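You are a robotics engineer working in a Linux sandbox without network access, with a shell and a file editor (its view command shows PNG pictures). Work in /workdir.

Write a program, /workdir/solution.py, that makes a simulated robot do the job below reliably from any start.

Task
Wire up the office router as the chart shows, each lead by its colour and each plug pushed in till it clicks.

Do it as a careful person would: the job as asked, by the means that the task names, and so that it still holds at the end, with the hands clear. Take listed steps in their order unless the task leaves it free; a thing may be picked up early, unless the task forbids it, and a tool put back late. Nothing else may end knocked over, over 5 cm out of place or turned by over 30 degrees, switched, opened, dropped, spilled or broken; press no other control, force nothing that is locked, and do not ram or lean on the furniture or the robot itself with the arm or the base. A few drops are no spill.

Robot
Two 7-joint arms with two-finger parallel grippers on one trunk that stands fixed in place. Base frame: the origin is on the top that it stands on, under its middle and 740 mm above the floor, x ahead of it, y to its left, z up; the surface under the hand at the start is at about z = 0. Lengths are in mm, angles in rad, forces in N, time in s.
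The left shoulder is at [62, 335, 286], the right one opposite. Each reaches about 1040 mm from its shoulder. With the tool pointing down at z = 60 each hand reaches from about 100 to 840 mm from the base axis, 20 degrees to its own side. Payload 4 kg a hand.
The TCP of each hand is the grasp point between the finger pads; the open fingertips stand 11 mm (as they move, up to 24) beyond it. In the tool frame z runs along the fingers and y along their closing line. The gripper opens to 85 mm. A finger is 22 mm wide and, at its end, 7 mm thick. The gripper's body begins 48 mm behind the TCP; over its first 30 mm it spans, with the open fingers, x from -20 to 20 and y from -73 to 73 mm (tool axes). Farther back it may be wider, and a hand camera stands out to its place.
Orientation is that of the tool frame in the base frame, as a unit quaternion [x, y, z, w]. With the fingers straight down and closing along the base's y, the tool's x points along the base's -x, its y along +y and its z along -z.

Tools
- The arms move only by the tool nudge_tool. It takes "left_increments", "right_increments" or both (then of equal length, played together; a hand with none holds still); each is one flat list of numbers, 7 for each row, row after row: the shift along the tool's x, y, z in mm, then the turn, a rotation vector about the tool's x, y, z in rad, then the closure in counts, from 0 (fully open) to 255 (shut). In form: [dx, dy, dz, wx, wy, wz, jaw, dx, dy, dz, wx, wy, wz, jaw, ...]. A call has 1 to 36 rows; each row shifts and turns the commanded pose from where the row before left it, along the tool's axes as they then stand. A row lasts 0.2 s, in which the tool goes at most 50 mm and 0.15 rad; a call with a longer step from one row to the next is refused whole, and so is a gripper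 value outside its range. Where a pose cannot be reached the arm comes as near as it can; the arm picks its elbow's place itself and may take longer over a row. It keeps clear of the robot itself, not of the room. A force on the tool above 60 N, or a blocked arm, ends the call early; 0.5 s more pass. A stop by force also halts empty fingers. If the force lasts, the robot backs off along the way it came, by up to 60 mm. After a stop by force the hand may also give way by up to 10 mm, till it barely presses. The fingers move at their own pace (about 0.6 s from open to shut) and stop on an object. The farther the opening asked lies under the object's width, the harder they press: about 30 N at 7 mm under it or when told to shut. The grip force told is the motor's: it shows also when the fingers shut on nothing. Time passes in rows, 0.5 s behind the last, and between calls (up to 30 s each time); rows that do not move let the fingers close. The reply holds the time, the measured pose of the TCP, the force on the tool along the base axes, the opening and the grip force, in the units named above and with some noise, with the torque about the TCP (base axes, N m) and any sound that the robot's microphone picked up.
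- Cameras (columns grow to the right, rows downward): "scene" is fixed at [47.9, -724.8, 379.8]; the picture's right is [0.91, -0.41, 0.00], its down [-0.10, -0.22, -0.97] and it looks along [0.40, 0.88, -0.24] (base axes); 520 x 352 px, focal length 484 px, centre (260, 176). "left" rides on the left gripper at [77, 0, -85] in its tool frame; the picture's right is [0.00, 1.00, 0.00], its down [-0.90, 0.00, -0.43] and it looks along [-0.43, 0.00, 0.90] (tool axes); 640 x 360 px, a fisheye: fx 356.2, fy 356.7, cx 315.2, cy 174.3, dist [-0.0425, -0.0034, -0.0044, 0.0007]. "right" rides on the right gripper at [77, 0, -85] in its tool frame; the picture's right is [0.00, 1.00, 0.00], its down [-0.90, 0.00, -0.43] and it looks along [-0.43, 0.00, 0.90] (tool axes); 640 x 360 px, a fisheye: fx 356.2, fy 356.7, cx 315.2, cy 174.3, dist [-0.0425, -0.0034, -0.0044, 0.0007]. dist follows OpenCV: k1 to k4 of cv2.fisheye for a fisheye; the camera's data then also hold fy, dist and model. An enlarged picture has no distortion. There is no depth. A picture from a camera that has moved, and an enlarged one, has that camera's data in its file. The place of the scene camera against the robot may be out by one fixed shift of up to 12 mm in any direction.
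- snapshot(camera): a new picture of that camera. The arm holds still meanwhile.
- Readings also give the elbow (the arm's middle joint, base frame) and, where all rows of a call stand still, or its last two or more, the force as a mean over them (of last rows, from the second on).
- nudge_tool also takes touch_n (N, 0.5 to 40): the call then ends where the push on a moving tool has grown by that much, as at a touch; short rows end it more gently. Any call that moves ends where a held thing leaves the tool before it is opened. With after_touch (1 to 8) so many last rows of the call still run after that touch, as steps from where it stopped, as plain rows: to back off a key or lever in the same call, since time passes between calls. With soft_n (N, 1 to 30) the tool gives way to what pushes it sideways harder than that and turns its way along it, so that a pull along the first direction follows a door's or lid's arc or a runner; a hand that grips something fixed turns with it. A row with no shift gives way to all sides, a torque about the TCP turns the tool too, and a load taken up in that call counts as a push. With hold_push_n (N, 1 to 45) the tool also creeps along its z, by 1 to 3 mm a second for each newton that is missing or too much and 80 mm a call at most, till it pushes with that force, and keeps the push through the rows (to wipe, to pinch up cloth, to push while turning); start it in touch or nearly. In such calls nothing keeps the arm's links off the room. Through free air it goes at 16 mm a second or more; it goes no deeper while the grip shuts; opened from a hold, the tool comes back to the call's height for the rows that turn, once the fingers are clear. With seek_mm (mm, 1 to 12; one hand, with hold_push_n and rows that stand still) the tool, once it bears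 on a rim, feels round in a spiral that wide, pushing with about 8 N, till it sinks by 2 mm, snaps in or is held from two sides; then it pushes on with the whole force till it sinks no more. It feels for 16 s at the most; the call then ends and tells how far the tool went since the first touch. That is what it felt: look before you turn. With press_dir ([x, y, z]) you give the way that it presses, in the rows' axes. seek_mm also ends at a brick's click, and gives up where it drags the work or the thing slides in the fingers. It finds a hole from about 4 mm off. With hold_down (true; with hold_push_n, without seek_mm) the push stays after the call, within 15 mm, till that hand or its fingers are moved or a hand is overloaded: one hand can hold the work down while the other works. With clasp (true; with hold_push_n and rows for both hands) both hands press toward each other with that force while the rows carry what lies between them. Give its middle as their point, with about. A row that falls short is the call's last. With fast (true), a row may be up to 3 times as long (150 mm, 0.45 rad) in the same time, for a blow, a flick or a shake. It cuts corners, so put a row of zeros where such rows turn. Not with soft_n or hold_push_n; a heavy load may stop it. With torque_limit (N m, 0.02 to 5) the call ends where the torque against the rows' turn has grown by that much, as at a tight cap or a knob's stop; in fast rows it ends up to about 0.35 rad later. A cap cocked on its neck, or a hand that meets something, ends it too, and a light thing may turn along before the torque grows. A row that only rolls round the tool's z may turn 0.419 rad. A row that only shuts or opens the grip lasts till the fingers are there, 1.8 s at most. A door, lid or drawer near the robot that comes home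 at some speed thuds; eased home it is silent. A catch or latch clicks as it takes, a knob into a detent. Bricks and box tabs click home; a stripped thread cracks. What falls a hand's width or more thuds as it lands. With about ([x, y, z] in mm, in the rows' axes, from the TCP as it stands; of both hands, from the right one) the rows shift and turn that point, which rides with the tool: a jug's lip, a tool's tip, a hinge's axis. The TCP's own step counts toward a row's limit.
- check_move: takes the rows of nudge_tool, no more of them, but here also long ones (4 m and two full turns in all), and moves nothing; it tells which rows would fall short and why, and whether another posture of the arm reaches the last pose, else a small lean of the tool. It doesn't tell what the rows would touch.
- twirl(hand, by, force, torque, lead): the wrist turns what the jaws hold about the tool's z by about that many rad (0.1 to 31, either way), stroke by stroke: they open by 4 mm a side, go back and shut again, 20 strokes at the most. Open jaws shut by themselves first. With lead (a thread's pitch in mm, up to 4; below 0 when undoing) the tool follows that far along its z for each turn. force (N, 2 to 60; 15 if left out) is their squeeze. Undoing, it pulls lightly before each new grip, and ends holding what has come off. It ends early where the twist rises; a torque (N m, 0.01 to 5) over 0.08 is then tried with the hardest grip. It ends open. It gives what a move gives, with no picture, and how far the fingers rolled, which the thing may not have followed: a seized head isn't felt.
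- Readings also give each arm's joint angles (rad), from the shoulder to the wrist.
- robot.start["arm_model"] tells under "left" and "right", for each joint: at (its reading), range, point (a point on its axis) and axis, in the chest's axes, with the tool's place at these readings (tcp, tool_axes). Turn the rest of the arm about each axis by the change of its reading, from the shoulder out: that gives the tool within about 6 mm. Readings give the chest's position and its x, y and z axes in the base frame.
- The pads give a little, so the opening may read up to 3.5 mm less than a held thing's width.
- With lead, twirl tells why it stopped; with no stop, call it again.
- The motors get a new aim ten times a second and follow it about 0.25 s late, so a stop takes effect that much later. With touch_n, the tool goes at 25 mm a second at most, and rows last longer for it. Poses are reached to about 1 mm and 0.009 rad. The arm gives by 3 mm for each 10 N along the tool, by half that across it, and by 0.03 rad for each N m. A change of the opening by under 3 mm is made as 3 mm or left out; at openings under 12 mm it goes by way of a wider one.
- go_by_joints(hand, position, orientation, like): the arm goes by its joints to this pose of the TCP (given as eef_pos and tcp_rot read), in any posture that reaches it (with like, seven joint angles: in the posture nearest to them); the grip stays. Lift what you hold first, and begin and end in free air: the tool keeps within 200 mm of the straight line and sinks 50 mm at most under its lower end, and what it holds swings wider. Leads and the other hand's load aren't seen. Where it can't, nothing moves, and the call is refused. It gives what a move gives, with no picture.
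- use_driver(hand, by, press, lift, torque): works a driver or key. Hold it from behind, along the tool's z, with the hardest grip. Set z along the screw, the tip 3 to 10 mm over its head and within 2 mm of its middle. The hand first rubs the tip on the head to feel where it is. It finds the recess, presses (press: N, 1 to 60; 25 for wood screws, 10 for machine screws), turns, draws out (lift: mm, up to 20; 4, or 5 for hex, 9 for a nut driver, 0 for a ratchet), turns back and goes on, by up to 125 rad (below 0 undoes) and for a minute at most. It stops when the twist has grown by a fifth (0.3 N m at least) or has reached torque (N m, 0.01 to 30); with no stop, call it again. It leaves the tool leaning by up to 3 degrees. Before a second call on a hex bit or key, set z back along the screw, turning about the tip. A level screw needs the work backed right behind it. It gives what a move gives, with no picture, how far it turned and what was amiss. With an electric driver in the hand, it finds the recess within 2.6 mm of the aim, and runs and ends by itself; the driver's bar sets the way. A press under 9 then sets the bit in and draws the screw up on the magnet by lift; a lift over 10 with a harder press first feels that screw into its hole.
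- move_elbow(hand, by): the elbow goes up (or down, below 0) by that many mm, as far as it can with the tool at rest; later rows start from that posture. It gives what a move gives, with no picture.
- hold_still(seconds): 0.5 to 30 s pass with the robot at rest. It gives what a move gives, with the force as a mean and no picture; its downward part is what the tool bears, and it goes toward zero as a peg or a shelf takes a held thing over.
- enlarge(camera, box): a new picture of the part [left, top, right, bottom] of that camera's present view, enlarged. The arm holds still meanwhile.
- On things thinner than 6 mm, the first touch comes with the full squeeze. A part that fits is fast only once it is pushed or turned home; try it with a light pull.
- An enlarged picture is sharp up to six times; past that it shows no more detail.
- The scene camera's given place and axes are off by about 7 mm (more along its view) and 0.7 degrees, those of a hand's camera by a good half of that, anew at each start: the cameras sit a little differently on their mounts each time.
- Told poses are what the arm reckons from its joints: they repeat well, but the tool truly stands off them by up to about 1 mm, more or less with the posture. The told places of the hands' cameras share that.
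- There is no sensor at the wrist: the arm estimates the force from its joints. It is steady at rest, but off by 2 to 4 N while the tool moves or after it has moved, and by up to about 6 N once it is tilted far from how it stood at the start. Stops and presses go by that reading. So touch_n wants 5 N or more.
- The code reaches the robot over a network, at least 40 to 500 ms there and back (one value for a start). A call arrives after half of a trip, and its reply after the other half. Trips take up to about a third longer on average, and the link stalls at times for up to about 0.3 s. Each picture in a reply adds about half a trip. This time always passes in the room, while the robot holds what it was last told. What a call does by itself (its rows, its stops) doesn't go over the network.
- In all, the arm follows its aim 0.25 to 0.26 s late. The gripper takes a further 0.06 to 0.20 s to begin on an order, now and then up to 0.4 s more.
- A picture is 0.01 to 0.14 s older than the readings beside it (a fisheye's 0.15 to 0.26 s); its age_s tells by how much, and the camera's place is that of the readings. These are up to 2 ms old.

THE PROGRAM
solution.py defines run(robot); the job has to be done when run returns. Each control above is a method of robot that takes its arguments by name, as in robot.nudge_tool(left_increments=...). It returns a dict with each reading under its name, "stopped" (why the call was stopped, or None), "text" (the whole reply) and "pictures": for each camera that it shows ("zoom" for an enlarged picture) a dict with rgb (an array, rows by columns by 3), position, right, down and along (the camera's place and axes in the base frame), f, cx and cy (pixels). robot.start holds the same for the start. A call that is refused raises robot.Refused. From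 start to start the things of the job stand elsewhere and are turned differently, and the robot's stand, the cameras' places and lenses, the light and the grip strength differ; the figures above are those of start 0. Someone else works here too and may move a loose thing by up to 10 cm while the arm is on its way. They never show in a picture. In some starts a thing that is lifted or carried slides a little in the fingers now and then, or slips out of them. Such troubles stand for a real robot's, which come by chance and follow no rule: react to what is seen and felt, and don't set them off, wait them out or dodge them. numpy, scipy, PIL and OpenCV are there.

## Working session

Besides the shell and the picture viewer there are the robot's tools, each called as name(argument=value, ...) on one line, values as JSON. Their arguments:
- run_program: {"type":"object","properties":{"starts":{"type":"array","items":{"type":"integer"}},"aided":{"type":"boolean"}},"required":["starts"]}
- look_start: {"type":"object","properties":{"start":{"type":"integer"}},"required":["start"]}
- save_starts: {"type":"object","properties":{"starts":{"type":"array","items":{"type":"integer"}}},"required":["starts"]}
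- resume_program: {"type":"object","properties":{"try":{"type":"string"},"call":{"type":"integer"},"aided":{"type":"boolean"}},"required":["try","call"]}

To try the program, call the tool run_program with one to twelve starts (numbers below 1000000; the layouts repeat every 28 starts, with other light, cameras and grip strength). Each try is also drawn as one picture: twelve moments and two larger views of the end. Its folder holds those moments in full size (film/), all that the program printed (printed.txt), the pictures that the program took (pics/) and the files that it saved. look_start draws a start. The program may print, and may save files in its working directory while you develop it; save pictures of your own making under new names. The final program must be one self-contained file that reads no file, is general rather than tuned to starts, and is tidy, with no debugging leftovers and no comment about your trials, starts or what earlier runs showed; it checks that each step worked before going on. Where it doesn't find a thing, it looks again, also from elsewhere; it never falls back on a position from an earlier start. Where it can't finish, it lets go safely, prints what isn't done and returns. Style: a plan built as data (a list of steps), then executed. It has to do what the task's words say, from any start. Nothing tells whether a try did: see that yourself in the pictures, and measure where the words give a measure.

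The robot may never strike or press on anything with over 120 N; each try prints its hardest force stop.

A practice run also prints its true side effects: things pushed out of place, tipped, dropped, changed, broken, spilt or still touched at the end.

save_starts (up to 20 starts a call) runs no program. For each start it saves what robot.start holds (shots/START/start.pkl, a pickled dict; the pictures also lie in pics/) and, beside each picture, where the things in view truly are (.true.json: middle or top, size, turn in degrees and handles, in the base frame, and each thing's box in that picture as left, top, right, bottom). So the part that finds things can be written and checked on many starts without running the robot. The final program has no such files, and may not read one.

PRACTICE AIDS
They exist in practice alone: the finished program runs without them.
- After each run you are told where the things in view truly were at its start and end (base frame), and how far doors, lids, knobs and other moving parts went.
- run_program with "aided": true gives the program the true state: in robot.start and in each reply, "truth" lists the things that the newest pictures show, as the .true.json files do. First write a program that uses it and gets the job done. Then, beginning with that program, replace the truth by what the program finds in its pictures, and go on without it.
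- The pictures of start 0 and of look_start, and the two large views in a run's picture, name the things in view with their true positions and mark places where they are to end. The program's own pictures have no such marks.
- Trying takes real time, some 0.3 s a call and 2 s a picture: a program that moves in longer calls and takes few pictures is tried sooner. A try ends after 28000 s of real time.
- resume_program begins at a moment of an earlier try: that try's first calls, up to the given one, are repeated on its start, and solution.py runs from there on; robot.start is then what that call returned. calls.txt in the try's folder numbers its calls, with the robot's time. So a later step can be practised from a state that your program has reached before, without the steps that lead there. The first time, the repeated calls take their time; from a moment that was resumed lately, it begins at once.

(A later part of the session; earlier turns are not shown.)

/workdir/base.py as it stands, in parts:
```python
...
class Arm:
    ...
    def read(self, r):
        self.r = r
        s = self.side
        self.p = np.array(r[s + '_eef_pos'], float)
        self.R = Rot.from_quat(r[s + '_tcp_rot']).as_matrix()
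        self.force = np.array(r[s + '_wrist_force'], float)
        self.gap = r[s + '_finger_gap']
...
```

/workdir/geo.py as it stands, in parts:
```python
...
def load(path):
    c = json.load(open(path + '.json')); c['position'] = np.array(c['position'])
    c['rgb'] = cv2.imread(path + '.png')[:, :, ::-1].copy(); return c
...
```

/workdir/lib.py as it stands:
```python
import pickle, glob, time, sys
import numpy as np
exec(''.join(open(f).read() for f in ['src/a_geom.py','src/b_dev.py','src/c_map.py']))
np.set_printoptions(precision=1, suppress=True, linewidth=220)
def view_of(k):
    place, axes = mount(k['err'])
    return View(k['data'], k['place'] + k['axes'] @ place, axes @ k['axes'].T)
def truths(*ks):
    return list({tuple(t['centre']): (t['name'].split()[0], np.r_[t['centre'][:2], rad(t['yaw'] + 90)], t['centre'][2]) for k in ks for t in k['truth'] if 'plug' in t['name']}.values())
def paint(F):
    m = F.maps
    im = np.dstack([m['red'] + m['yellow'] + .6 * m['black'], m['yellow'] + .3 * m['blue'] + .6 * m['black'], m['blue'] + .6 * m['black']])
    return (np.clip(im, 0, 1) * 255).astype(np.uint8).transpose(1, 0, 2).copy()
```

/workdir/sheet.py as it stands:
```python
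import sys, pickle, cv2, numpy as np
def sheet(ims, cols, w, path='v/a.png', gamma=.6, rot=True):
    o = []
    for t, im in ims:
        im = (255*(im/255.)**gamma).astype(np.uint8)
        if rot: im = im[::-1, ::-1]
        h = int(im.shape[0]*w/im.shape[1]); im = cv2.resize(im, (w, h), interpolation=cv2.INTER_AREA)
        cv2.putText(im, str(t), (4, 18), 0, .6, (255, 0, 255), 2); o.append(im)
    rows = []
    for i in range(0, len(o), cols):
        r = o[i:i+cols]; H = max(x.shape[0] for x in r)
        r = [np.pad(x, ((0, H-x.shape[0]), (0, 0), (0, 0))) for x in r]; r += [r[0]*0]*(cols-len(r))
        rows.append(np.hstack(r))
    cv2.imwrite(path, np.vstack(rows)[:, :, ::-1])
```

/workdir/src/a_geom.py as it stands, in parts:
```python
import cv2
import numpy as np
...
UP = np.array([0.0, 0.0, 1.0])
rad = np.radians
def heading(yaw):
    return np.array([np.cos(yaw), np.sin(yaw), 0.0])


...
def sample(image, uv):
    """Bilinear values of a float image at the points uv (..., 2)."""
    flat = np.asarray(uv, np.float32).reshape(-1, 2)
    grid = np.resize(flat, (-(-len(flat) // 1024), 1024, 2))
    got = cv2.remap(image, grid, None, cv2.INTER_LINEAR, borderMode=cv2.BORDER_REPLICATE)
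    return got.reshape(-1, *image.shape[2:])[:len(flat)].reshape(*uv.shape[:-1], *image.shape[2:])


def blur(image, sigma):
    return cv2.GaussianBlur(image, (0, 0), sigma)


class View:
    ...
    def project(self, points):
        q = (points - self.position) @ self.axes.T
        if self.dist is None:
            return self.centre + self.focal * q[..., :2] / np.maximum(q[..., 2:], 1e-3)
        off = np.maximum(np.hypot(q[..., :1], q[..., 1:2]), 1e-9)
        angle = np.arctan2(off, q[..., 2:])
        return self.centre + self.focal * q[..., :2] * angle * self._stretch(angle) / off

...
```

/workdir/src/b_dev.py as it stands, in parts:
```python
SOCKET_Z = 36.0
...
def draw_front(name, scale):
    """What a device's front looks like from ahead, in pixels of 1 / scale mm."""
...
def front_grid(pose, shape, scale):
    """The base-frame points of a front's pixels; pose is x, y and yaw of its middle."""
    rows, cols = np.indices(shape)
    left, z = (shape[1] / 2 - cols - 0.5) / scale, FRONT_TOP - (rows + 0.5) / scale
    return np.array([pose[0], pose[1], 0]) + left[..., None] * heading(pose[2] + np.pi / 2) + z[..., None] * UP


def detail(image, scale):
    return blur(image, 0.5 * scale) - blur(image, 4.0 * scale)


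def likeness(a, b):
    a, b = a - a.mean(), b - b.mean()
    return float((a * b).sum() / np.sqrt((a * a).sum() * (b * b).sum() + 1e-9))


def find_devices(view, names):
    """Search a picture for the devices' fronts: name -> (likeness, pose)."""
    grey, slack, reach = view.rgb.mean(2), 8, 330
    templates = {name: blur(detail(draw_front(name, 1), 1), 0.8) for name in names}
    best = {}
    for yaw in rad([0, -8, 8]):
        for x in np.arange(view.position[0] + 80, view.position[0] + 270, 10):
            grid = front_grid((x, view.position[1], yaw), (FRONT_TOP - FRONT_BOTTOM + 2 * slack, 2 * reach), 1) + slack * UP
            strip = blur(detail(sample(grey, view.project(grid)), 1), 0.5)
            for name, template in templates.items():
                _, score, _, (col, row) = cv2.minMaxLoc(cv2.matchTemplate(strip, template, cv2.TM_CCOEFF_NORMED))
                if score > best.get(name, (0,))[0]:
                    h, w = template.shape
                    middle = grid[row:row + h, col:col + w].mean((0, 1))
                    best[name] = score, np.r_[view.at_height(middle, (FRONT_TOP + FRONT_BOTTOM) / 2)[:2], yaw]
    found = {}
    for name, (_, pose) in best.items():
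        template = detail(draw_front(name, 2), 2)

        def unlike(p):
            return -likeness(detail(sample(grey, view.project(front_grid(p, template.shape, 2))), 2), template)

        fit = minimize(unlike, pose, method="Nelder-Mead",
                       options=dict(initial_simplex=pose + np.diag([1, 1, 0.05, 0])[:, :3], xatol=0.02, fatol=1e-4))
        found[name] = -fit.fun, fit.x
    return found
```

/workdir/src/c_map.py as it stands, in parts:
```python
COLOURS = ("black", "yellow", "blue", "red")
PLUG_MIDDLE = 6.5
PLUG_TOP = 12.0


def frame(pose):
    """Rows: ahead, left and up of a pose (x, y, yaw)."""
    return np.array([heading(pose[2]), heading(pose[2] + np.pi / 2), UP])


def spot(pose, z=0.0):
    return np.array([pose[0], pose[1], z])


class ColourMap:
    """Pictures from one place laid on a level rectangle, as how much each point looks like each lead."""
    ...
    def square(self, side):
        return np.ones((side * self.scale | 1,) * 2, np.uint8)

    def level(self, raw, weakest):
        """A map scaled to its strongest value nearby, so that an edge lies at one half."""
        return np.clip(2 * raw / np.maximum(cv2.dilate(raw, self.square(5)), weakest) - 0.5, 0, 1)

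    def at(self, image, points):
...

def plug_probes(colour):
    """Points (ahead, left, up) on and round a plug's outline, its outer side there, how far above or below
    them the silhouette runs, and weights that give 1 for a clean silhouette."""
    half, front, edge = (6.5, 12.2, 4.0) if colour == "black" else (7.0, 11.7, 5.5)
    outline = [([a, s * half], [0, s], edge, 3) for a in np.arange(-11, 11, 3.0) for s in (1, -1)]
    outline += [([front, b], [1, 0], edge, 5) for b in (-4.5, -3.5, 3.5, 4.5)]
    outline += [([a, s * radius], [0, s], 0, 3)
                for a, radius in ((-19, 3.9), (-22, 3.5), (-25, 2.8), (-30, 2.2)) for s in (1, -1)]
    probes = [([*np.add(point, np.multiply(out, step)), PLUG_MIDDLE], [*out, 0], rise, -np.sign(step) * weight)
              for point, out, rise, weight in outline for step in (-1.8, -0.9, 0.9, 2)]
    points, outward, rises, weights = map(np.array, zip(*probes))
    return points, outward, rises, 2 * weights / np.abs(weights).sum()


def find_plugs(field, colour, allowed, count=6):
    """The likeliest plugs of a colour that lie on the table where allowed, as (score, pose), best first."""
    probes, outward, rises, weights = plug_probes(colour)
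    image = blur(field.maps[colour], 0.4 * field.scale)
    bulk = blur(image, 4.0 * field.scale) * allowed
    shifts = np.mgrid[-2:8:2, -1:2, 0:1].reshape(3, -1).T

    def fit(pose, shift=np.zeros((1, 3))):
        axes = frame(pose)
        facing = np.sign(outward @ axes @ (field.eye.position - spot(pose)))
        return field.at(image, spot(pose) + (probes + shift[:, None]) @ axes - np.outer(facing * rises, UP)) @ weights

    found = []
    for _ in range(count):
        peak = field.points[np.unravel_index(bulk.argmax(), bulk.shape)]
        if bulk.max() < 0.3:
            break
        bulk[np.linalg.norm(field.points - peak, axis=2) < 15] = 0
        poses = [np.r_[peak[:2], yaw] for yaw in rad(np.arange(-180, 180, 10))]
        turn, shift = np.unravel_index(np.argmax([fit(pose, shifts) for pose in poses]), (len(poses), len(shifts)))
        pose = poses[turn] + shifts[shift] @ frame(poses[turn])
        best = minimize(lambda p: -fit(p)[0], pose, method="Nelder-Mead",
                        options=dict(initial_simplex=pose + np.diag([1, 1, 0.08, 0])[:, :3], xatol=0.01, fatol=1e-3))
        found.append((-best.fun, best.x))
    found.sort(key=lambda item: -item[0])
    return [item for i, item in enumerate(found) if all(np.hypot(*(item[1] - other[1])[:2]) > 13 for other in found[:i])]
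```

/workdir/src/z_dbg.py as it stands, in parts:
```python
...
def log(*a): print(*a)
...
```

View /workdir/v/a.png

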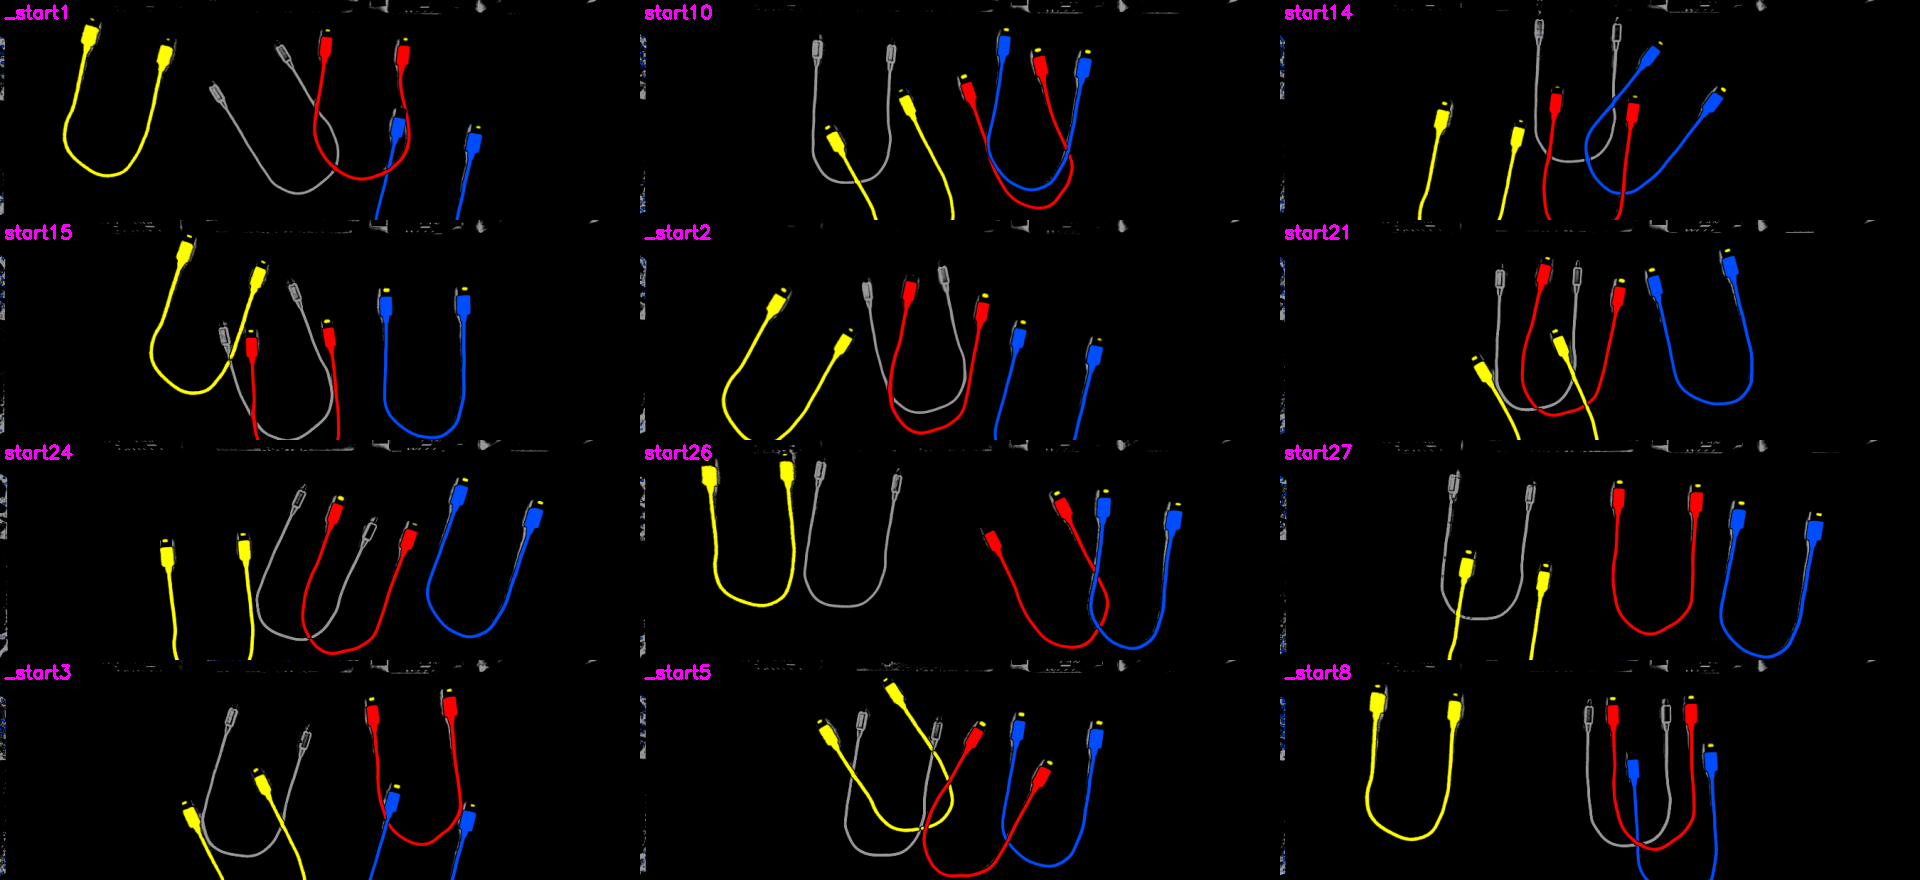

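```bash
cd /workdir && python3 - <<'EOF'
p='/workdir/src/c_map.py'
s=open(p).read()
s=s.replace("bulk = blur(image, 4.0 * field.scale) * allowed","bulk = blur(cv2.morphologyEx(image, cv2.MORPH_CLOSE, field.square(11)), 4.0 * field.scale) * allowed")
s=s.replace("np.mgrid[-2:8:2, -1:2, 0:1]","np.mgrid[-6:16:2, -2:2.1:1, 0:1]")
open(p,'w').write(s)
EOF
time python3 t5.py
```

```text
black [84.5 78.2 25.9] [ 2.4  4.6 13.9] [79.9 66.6  0. ] [88.7 84.7 42.3]
yellow [85.6 83.3  5.6] [ 2.9  3.7 12.6] [79.3 72.3  0. ] [90.  88.  37.2]
blue [91.7 90.3 22.7] [ 1.6  1.9 15.1] [87.4 85.8  0. ] [93.9 92.9 43.9]
red [91.4 90.3 32.8] [1.6 1.8 8.6] [86.9 85.3  0. ] [93.9 92.5 44.3]
black [ 0.2  0.3 -0.1] [0.9 0.9 0.5] [-1.6 -1.6 -1. ] [2.3 2.3 1.1]
yellow [-0.9  0.2  0.3] [1.1 0.8 0.5] [-3.  -1.9 -0.8] [1.7 1.8 1.5]
blue [-1.   0.1 -0.4] [1.1 0.9 0.3] [-2.9 -2.1 -1. ] [1.4 1.5 0.2]
red [-1.   0.2 -0.3] [1.  0.8 0.4] [-3.5 -1.6 -1.3] [1.1 1.6 0.6]
black [ 0.6  0.1 -0.1  8.3] [0.6 0.5 0.4 0.3] [-1.  -0.7 -1.   7.8] [2.1 1.  1.  8.8]
yellow [-0.4 -0.2  0.   9.7] [0.6 0.5 0.5 0. ] [-1.6 -1.  -1.   9.6] [0.4 1.2 0.9 9.7]
blue [0.  0.  0.  9.7] [0.5 0.4 0.4 0. ] [-0.6 -0.7 -0.9  9.7] [1.4 0.7 0.8 9.7]
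red [-0.1  0.   0.   9.7] [0.5 0.6 0.5 0. ] [-1.2 -1.5 -0.8  9.6] [1.1 0.9 0.8 9.7]
real	0m25.768s
user	0m25.597s
sys	0m0.500s
```

```bash
cd /workdir && python3 - <<'EOF'
p='/workdir/src/c_map.py'
s=open(p).read()
s=s.replace("(6.5, 12.2, 4.0)","(6.5, 12.6, 4.0)")
open(p,'w').write(s)
p='/workdir/src/b_dev.py'
s=open(p).read()
a=s.index("    found = {}\n")
s=s[:a]+'''    return {name: fit_device(view, name, pose) for name, (_, pose) in best.items()}


def fit_device(view, name, pose):
    """Shift and turn a front's pose till it fits the picture best: (likeness, pose)."""
    grey, template = view.rgb.mean(2), detail(draw_front(name, 2), 2)

    def unlike(p):
        return -likeness(detail(sample(grey, view.project(front_grid(p, template.shape, 2))), 2), template)

    fit = minimize(unlike, pose, method="Nelder-Mead",
                   options=dict(initial_simplex=pose + np.diag([1, 1, 0.05, 0])[:, :3], xatol=0.02, fatol=1e-4))
    return -fit.fun, fit.x
'''
open(p,'w').write(s)
EOF
cat > t7.py <<'EOF'
from lib import *
Y = dict(OUTLET=220, ROUTER=20, PHONE=-320); Y['WI-FI'] = -170
E = {}
for d in sorted(glob.glob('runs/010_start*')):
    K = pickle.load(open(d + '/out.pkl', 'rb'))
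    for k in K:
        if k['tag'].startswith('front'):
            n = k['tag'][6:]
            s, p = fit_device(view_of(k), n, np.array([444., Y[n] + .5, 0]))
            E.setdefault((k['side'], n), []).append([s * 10, p[0], p[1] - Y[n], np.degrees(p[2])])
for k, v in E.items(): print(k, np.mean(v, 0), np.std(v, 0), np.min(v, 0), np.max(v, 0))
print(np.array(E['right', 'ROUTER']).T); print(np.array(E['left', 'ROUTER']).T)
EOF
python3 t7.py; cat runs/010_start1/calls.txt | head -20
```

```text
('left', 'OUTLET') [  9.1 444.6  -0.2  -0.1] [0.2 0.4 0.3 0.1] [  8.5 443.9  -0.9  -0.3] [  9.2 445.2   0.2   0.2]
('left', 'ROUTER') [  8.2 444.7  -0.    0. ] [0.1 0.4 0.5 0.1] [  8.1 443.9  -1.1  -0.1] [  8.4 445.4   0.8   0.2]
('left', 'WI-FI') [  8.5 444.5   0.4   0.5] [0.  0.4 0.3 0.2] [  8.5 443.7  -0.4   0.2] [  8.5 445.    0.8   0.8]
('right', 'ROUTER') [  8.2 444.9  -0.   -0.1] [0.1 0.6 0.5 0.1] [  7.8 443.9  -1.   -0.2] [  8.5 446.1   0.9   0. ]
('right', 'WI-FI') [  8.5 444.7   0.4   0.5] [0.1 0.6 0.4 0.2] [  8.3 443.9  -0.4   0.2] [  8.6 446.3   1.    0.8]
('right', 'PHONE') [  9.1 444.8  -0.2   0.2] [0.1 0.7 0.3 0.1] [  8.9 443.6  -0.6  -0. ] [  9.2 446.3   0.2   0.3]
[[  8.1   8.3   7.8   8.1   8.3   8.5   8.4   8.2   8.3   8.2   8.2   8.2]
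 [445.4 443.9 444.  444.4 444.7 445.4 446.1 445.4 444.7 445.4 445.  444.9]
 [ -0.2   0.   -1.   -0.1  -0.2   0.4   0.9  -0.7   0.4  -0.4   0.1   0.5]
 [ -0.1  -0.2  -0.1  -0.1   0.   -0.2  -0.    0.   -0.1  -0.   -0.1  -0.1]]
[[  8.1   8.1   8.2   8.4   8.3   8.1   8.1   8.2   8.2   8.1   8.2   8.1]
 [444.1 445.4 445.  444.6 443.9 444.7 444.8 445.2 444.7 444.5 445.1 444.3]
 [  0.8  -0.4   0.3   0.2  -0.3  -0.   -1.1   0.6  -0.2   0.1  -0.2  -0. ]
 [ -0.1  -0.1   0.   -0.1   0.   -0.1   0.1   0.2   0.1   0.1  -0.1   0.1]]
1 2.5 s nudge_tool
2 4.3 s nudge_tool
3 4.3 s enlarge
4 6.7 s nudge_tool
5 6.8 s snapshot
6 11.1 s nudge_tool
7 11.2 s snapshot
8 15.7 s nudge_tool
9 15.8 s enlarge
10 18.0 s nudge_tool
11 18.0 s enlarge
12 20.0 s nudge_tool
13 20.1 s enlarge
14 22.8 s nudge_tool
15 22.9 s enlarge
16 23.0 s enlarge
17 25.4 s nudge_tool
18 25.4 s enlarge
19 27.0 s nudge_tool
20 27.1 s enlarge
```

```bash
cd /workdir && cat > src/d_plan.py <<'EOF'
CORD_LENGTH = 400.0
BOOT_END = 25.0
Lead = namedtuple("Lead", "colour ends seated homes cord")
Move = namedtuple("Move", "colour end start goal seat crowding")


def likely_cord(a, b):
    """Points along the cord between plugs at two poses: the smooth curve of the right length."""
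    t = np.linspace(0, 1, 50)[:, None]
    handle = np.linspace(20, 300, 15)[:, None, None]
    (p, u), (q, v) = [(pose[:2] - BOOT_END * heading(pose[2])[:2], heading(pose[2])[:2]) for pose in (a, b)]
    curves = p + (q - p) * t * t * (3 - 2 * t) - 3 * handle * t * (1 - t) * ((1 - t) * u + t * v)
    return curves[np.abs(np.linalg.norm(np.diff(curves, axis=1), axis=2).sum(1) - CORD_LENGTH).argmin()]


def cord_heights(cord, sockets):
    """How high a cord hangs: it sinks from each seated plug to the table."""
    far = np.min([np.linalg.norm(cord - pose[:2], axis=1) for pose in sockets] + [np.full(len(cord), 999)], 0)
    return np.interp(far, [60, 170], [SOCKET_Z, 3])


def obstacles(cord, ends, seated):
    """A lead as points x, y, with the room that the fingers need round each: higher up they are wider."""
    heights = cord_heights(cord, [pose for pose, held in zip(ends, seated) if held])
    plugs = [[*(spot(pose) + a * heading(pose[2]))[:2], 40 if held else 27]
             for pose, held in zip(ends, seated) for a in (-15, 0, 15)]
    return np.vstack([np.c_[cord, np.interp(heights, [4, 12, SOCKET_Z], [6, 22, 34])], plugs])


def crowding(pose, points, own, doubt):
    """How badly obstacles would be in the way of gripping a plug at a pose; 1 is touching."""
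    ahead, left = frame(pose)[:2, :2] @ (points[:, :2] - pose[:2]).T
    clear = np.hypot(ahead - np.clip(ahead, -10, 8), left) - points[:, 2]
    if own:
        clear[(np.abs(left) < 16) & (ahead > -90) & (ahead < 32)] = 999
    return np.exp(-max(clear.min(), -0.5 * doubt) / doubt)


def stations(lead, end):
    """Where a plug can be: where it is, on the table in a row before the devices, and last in its socket."""
    now, home = lead.ends[end], lead.homes[end]
    if lead.seated[end]:
        return [home]
    low, high = sorted([now[1], home[1]])
    shifts = [s for s in np.arange(-400, 400, 20) if low - 70 < home[1] + s < high + 70]
    return [now] + [home + [-50, s, 0] @ frame(home) for s in shifts] + [home]


def plan_moves(leads, width=300):
    """The cheapest list of moves that seats every plug without burying or crossing any on the way."""
    places = [stations(lead, end) for lead in leads for end in (0, 1)]
    last = np.array([len(row) - 1 for row in places])
    crowd, strain = {}, []
    for m, lead in enumerate(leads):
        lefts, rights = places[2 * m], places[2 * m + 1]
        apart = np.array(lefts)[:, None, :2] - np.array(rights)[None, :, :2]
        strain.append(np.clip((70 - apart[..., 1]) / 30, 0, 3) ** 2
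                      + np.clip((np.linalg.norm(apart, axis=2) - 245) / 45, 0, None) ** 2)
        for i, row in enumerate(places):
            crowd[i, m] = np.zeros((len(row), len(lefts), len(rights)))
        for j, k in np.ndindex(len(lefts), len(rights)):
            ends, moved = (lefts[j], rights[k]), j or k
            points = obstacles(likely_cord(*ends) if moved else lead.cord, ends, [j, k] == last[2 * m:2 * m + 2])
            for i, row in enumerate(places):
                for n, pose in enumerate(row[:-1]):
                    crowd[i, m][n, j, k] = crowding(pose, points, i // 2 == m, 10.0 if moved else 4.0)

    def crowded(states):
        return np.transpose([sum(crowd[i, m][states[:, i], states[:, 2 * m], states[:, 2 * m + 1]]
                                 for m in range(len(leads))) for i in range(len(places))])

    actions = np.array([(i, n) for i in range(len(places)) for n in range(1, last[i] + 1)]).reshape(-1, 2)
    states, costs, paths = np.zeros((1, len(places)), int), np.zeros(1), [[]]
    best_cost, best = np.inf, []
    while len(states):
        before = crowded(states)
        at = states[:, actions[:, 0]]
        parent, action = np.nonzero((at == 0) | ((actions[:, 1] == last[actions[:, 0]]) & (at != actions[:, 1])))
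        (plug, goal), rows = actions[action].T, np.arange(len(parent))
        after = states[parent]
        after[rows, plug] = goal
        ahead = crowded(after)
        spans = np.array([table[after[:, 2 * m], after[:, 2 * m + 1]] for m, table in enumerate(strain)])
        cost = costs[parent] + 1 + 5 * before[parent, plug] + 3 * ahead[rows, plug] + spans[plug // 2, rows]
        least = cost + (after != last).sum(1)
        rank = np.argsort(least + 1.5 * ahead.sum(1))
        rank = rank[least[rank] < best_cost]
        rank = rank[np.sort(np.unique(after[rank], axis=0, return_index=True)[1])][:width]
        paths = [paths[parent[r]] + [(plug[r], states[parent[r], plug[r]], goal[r], before[parent[r], plug[r]])] for r in rank]
        states, costs = after[rank], cost[rank]
        for state, total, path in zip(states, costs, paths):
            if (state == last).all():
                best_cost, best = total, path
    return [Move(leads[i // 2].colour, i % 2, places[i][a], places[i][b], b == last[i], c) for i, a, b, c in best]
EOF
sed -i 's/^import cv2$/from collections import namedtuple\n\nimport cv2/' src/a_geom.py
sed -i "s#'src/c_map.py'\]#'src/c_map.py','src/d_plan.py']#" lib.py
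cat > t8.py <<'EOF'
from lib import *
from sheet import sheet
H = dict(black=(243, 88), yellow=(197, 45), blue=(-5, -170), red=(-48, -290))
ims = []
for d in sorted(glob.glob('runs/010_start*')):
    K = pickle.load(open(d + '/out.pkl', 'rb'))
    a, b = [k for k in K if k['tag'] == 'survey'][:2]
    F = ColourMap([view_of(a), view_of(b)], (305, -30, 0), 10, (310, 900), 1)
    ok = (F.points[..., 0] < 432) & (F.points[..., 1] < 395)
    leads = []
    for c in COLOURS:
        ends = sorted([p for s, p in find_plugs(F, c, ok)[:2]], key=lambda p: -p[1])
        m = cv2.morphologyEx(((F.maps[c] > .6) & ok).astype(np.uint8), cv2.MORPH_OPEN, np.ones((2, 2), np.uint8))
        n, lab, st, _ = cv2.connectedComponentsWithStats(m)
        m = (st[:, 4] > 90)[lab] & (lab > 0)
        leads.append(Lead(c, ends, [False, False], [np.array([433., y, 0]) for y in H[c]], F.points[::2, ::2][m[::2, ::2]][:, :2]))
    t0 = time.time(); P = plan_moves(leads)
    print(d[-7:], '%.1fs' % (time.time() - t0), ' '.join('%s%d%s(%.2f)' % (m.colour[:3], m.end, '' if m.seat else '>%d' % m.goal[1], m.crowding) for m in P))
EOF
python3 t8.py
```

```text
_start1 1.7s yel0>317(0.00) bla0(0.00) bla1(0.00) red1>-230(0.00) red0(0.00) yel1(0.19) yel0(0.02) blu0(0.05) blu1(0.05) red1(0.08)
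start10 1.5s red1(0.00) blu0>-125(0.02) red0(0.00) bla0(0.00) yel0(0.07) bla1(0.09) yel1(0.12) blu0(0.02) blu1(0.01)
start14 2.6s bla0>123(0.00) yel0(0.00) bla1>8(0.00) blu1(0.00) bla0(0.02) bla1(0.01) blu0(0.06) red1>-230(0.06) red0(0.29) red1(0.08) yel1(0.43)
start15 1.9s red1>-170(0.02) red0(0.18) yel0(0.00) yel1>65(0.01) bla0(0.07) bla1>128(0.18) yel1(0.03) bla1(0.03) blu0(0.10) blu1>-110(0.02) red1(0.04) blu1(0.09)
_start2 2.2s red1>-170(0.00) red0>-88(0.01) yel0(0.00) yel1(0.01) bla0(0.15) bla1(0.18) red0(0.00) blu1>-230(0.01) blu0(0.04) red1(0.04) blu1(0.11)
start21 2.2s yel0(0.13) bla0(0.01) bla1>108(0.02) red1>-170(0.00) red0(0.05) red1(0.01) bla1(0.01) yel1(0.01) blu0(0.11) blu1(0.03)
start24 3.0s bla0>163(0.00) yel1(0.00) bla1(0.00) bla0(0.04) yel0(0.20) red0(0.00) blu0>-105(0.01) red1(0.02) blu1(0.17) blu0(0.19)
start26 2.7s bla1(0.00) yel1(0.20) bla0(0.02) yel0(0.02) blu0>-105(0.00) red1(0.02) red0(0.11) blu1(0.17) blu0(0.19)
start27 1.9s bla0(0.00) yel0(0.01) bla1(0.00) red0(0.00) blu0>-105(0.03) red1(0.03) yel1(0.02) blu1(0.09) blu0(0.19)
_start3 1.9s bla0>83(0.00) yel0(0.00) bla0(0.01) bla1(0.01) yel1(0.08) red0(0.00) red1>-190(0.00) blu0(0.06) red1(0.00) blu1(0.03)
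_start5 1.7s bla0(0.01) yel0(0.01) yel1(0.02) bla1(0.29) red0(0.00) blu0(0.04) red1(0.01) blu1(0.13)
_start8 2.8s yel1(0.00) bla0>143(0.24) bla1(0.13) yel0(0.00) bla0(0.28) red1(0.00) red0>-108(0.00) blu0(0.06) red0(0.00) blu1(0.07)
```

```bash
cd /workdir && python3 - <<'EOF'
p='/workdir/src/c_map.py'
s=open(p).read()
a=s.index("def plug_probes")
s=s[:a]+'''@cache
def plug_probes(colour):
    """Points (ahead, left, up) on and round a plug's outline, its outer side there, how far above or below
    them the silhouette runs, and weights that give 1 for a clean silhouette."""
    plug = PLUGS[colour]
    outline = [([a, s * plug.width / 2], [0, s], plug.edge, 3) for a in np.arange(-11, 11, 3.0) for s in (1, -1)]
    outline += [([plug.front, b], [1, 0], plug.edge, 5) for b in (-4.5, -3.5, 3.5, 4.5)]
    outline += [([a, s * radius], [0, s], 0, 3)
                for a, radius in ((-19, 3.9), (-22, 3.5), (-25, 2.8), (-30, 2.2)) for s in (1, -1)]
    probes = [([*np.add(point, np.multiply(out, step)), 0], [*out, 0], rise, -np.sign(step) * weight)
              for point, out, rise, weight in outline for step in (-1.8, -0.9, 0.9, 2)]
    points, outward, rises, weights = map(np.array, zip(*probes))
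    return points, outward, rises, 2 * weights / np.abs(weights).sum()


def plug_scores(field, colour, pose, shifts=np.zeros((1, 3)), z=PLUG_MIDDLE):
    """How well the map shows a plug at a pose, for each shift along the pose's own axes."""
    probes, outward, rises, weights = plug_probes(colour)
    axes = frame(pose)
    facing = np.sign(outward @ axes @ (field.eye.position - spot(pose)))
    points = spot(pose, z) + (probes + shifts[:, None]) @ axes - np.outer(facing * rises, UP)
    return field.at(field.maps[colour], points) @ weights


def find_plugs(field, colour, allowed, count=6):
    """The likeliest plugs of a colour that lie on the table where allowed, as (score, pose), best first."""
    bulk = blur(cv2.morphologyEx(field.maps[colour], cv2.MORPH_CLOSE, field.square(11)), 4.0 * field.scale) * allowed
    shifts = np.mgrid[-6:16:2, -2:2.1:1, 0:1].reshape(3, -1).T
    found = []
    while len(found) < count and bulk.max() > 0.3:
        peak = field.points[np.unravel_index(bulk.argmax(), bulk.shape)]
        bulk[np.linalg.norm(field.points - peak, axis=2) < 15] = 0
        poses = [np.r_[peak[:2], yaw] for yaw in rad(np.arange(-180, 180, 10))]
        scores = np.array([plug_scores(field, colour, pose, shifts) for pose in poses])
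        turn, shift = np.unravel_index(scores.argmax(), scores.shape)
        pose = poses[turn] + shifts[shift] @ frame(poses[turn])
        best = minimize(lambda p: -plug_scores(field, colour, p)[0], pose, method="Nelder-Mead",
                        options=dict(initial_simplex=pose + np.diag([1, 1, 0.08, 0])[:, :3], xatol=0.01, fatol=1e-3))
        found.append((-best.fun, best.x))
    found.sort(key=lambda item: -item[0])
    return [item for i, item in enumerate(found)
            if all(np.hypot(*(item[1] - other[1])[:2]) > 13 for other in found[:i])]


def cord_points(field, colour, allowed):
    """The points of the map that show a lead, without specks and slivers of shadow."""
    mask = ((field.maps[colour] > 0.5) & allowed).astype(np.uint8)
    _, labels, stats, _ = cv2.connectedComponentsWithStats(cv2.morphologyEx(mask, cv2.MORPH_OPEN, np.ones((2, 2))))
    large = (stats[:, cv2.CC_STAT_AREA] > 90 * field.scale ** 2)[labels] & (labels > 0)
    step = 2 * field.scale
    return field.points[::step, ::step][large[::step, ::step]]


def plug_in_fingers(view, colour, pose, z):
    """For a plug thought to be held at a pose: how far ahead of that its body ends, and the share of
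    its top that shows bare, in its own colour."""
    plug = PLUGS[colour]
    field = ColourMap([view], pose, z + plug.edge, (60, 12), 3)
    ahead = np.arange(field.light.shape[1]) / field.scale - field.half[0]
    top = np.abs(ahead + 2) < 8
    if colour == "black":
        bare = 1 - np.maximum.reduce([field.maps[name] for name in PLUGS if name != colour])
        profile = np.log(field.light[12:25].mean(0))
        dark, bright = np.median(profile[top]), profile[ahead > 2].max()
        beyond = profile > max((dark + bright) / 2, dark + 0.2)
    else:
        bare = field.maps[colour]
        beyond = bare[9:28].mean(0) < 0.5
    edges = ahead[beyond & (ahead > 0)]
    return (edges[0] if len(edges) else ahead[-1]) - plug.front, bare[3:-3, top].mean()
'''
s=s.replace('''COLOURS = ("black", "yellow", "blue", "red")
PLUG_MIDDLE = 6.5
PLUG_TOP = 12.0
''','''# A plug's body: its width, where it ends ahead of the plug's middle, how high above the middle its
# edges run, and the length of the nose that goes into the socket.
Plug = namedtuple("Plug", "width front edge nose")
POWER_PLUG, NETWORK_PLUG = Plug(13.0, 12.6, 4.0, 10.0), Plug(14.0, 11.7, 5.5, 13.0)
PLUGS = dict(black=POWER_PLUG, yellow=NETWORK_PLUG, blue=NETWORK_PLUG, red=NETWORK_PLUG)
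PLUG_MIDDLE = 6.5
''')
s=s.replace('''        return np.clip(2 * raw / np.maximum(cv2.dilate(raw, self.square(5)), weakest) - 0.5, 0, 1)
''','''        share = raw / np.maximum(cv2.dilate(raw, self.square(5)), weakest)
        return blur(np.clip(2 * share - 0.5, 0, 1), 0.4 * self.scale)
''')
open(p,'w').write(s)
EOF
sed -i 's/^from collections import namedtuple$/from collections import namedtuple\nfrom functools import cache/' src/a_geom.py
echo "COLOURS = tuple(PLUGS)" >> lib.py
cat > t9.py <<'EOF'
from lib import *
for st in 0, 7:
    K = pickle.load(open(f'runs/009_start{st}/out.pkl', 'rb'))
    n = 0
    for k in K:
        if k['tag'] in ('grip', 'held'):
            c = COLOURS[n // 4]; n += 1
            tips = k['place'] + 24 * k['axes'][:, 2]
            _, p, z = min([t for t in truths(k) if t[0] == c], key=lambda t: np.hypot(*(t[1][:2] - tips[:2])))
            y = k['axes'][:, 1]; p[2] = np.arctan2(y[1], y[0]) - np.pi / 2
            p[:2] += frame(p)[1, :2] * (frame(p)[1] @ (tips - spot(p)))
            print(c, k['tag'], z, np.round(plug_in_fingers(view_of(k), c, p, 6.5 if z < 10 else 36), 2).tolist(), end=' | ' if n % 4 else '\n')
    for k in K[-2:]:
        F = ColourMap([view_of(k)], (305, -30, 0), 10, (310, 900), 1)
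        sh = np.mgrid[-3:3.1, -3:3.1, 0:1].reshape(3, -1).T
        print([(c, z, round(plug_scores(F, c, p, sh, z=z).max(), 2).item()) for c, p, z in truths(k)])
EOF
python3 t9.py; python3 t5.py
```

```text
black grip 7.0 [2.07, 0.99] | black held 36.0 [1.07, 0.99] | black grip 7.0 [1.4, 0.99] | black held 37.0 [2.4, 0.97]
yellow grip 7.0 [0.97, 0.99] | yellow held 37.0 [1.63, 0.97] | yellow grip 7.0 [0.97, 0.98] | yellow held 37.0 [0.97, 0.96]
blue grip 7.0 [-0.03, 0.97] | blue held 37.0 [0.3, 0.96] | blue grip 7.0 [-0.37, 0.95] | blue held 36.0 [-0.03, 0.95]
red grip 7.0 [-0.37, 0.93] | red held 37.0 [0.3, 1.0] | red grip 7.0 [-11.37, 0.47] | red held 31.0 [-11.37, 0.34]
[('black', 36.0, 0.39), ('black', 36.0, 0.3), ('yellow', 36.0, 0.28), ('yellow', 36.0, 0.37), ('blue', 36.0, 0.53), ('blue', 7.0, 0.81), ('red', 36.0, 0.63), ('red', 7.0, 0.72)]
[('black', 36.0, 0.5), ('black', 36.0, 0.22), ('yellow', 36.0, 0.62), ('yellow', 36.0, 0.58), ('blue', 36.0, 0.59), ('blue', 7.0, 0.63), ('red', 36.0, 0.57), ('red', 7.0, 0.57)]
black grip 7.0 [0.73, 0.98] | black held 36.0 [0.73, 1.0] | black grip 7.0 [1.07, 0.99] | black held 37.0 [1.4, 0.66]
yellow grip 7.0 [0.3, 0.97] | yellow held 36.0 [-0.7, 0.95] | yellow grip 7.0 [-0.03, 1.0] | yellow held 36.0 [-1.37, 0.99]
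blue grip 7.0 [-1.03, 0.97] | blue held 36.0 [-1.7, 0.96] | blue grip 7.0 [-1.7, 0.99] | blue held 37.0 [-1.03, 0.94]
red grip 7.0 [-11.37, 0.36] | red held 7.0 [-11.37, 0.0] | red grip 7.0 [-11.37, 0.18] | red held 7.0 [-11.37, 0.0]
[('black', 37.0, 0.48), ('black', 36.0, 0.32), ('yellow', 36.0, 0.27), ('yellow', 36.0, 0.41), ('blue', 35.0, 0.68), ('blue', 36.0, 0.73), ('red', 7.0, 0.78), ('red', 7.0, 0.81)]
[('black', 37.0, 0.48), ('black', 36.0, 0.16), ('yellow', 36.0, 0.59), ('yellow', 36.0, 0.52), ('blue', 35.0, 0.55), ('blue', 36.0, 0.46), ('red', 7.0, 0.68), ('red', 7.0, 0.68)]
black [84.3 78.2 26.1] [ 2.4  4.3 14. ] [79.7 68.3  0. ] [88.7 84.4 42.3]
yellow [85.6 83.3  5.6] [ 2.9  3.7 12.6] [79.3 72.3  0. ] [90.  88.  37.2]
blue [91.7 90.3 22.7] [ 1.6  1.9 15.1] [87.4 85.8  0. ] [93.9 92.9 43.9]
red [91.4 90.3 32.8] [1.6 1.8 8.6] [86.9 85.3  0. ] [93.9 92.5 44.3]
black [-0.2  0.3 -0.1] [0.9 0.9 0.5] [-1.7 -1.5 -1. ] [1.9 2.4 0.8]
yellow [-0.9  0.2  0.3] [1.1 0.8 0.5] [-3.  -1.9 -0.8] [1.7 1.8 1.5]
blue [-1.   0.1 -0.4] [1.1 0.9 0.3] [-2.9 -2.1 -1. ] [1.4 1.5 0.2]
red [-1.   0.2 -0.3] [1.  0.8 0.4] [-3.5 -1.6 -1.3] [1.1 1.6 0.6]
black [ 0.1  0.2 -0.   8.3] [0.6 0.5 0.4 0.2] [-1.4 -0.7 -0.9  7.9] [1.7 1.  1.  8.8]
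yellow [-0.4 -0.2  0.   9.7] [0.6 0.5 0.5 0. ] [-1.6 -1.  -1.   9.6] [0.4 1.2 0.9 9.7]
blue [0.  0.  0.  9.7] [0.5 0.4 0.4 0. ] [-0.6 -0.7 -0.9  9.7] [1.4 0.7 0.8 9.7]
red [-0.1  0.   0.   9.7] [0.5 0.6 0.5 0. ] [-1.2 -1.5 -0.8  9.6] [1.1 0.9 0.8 9.7]
```

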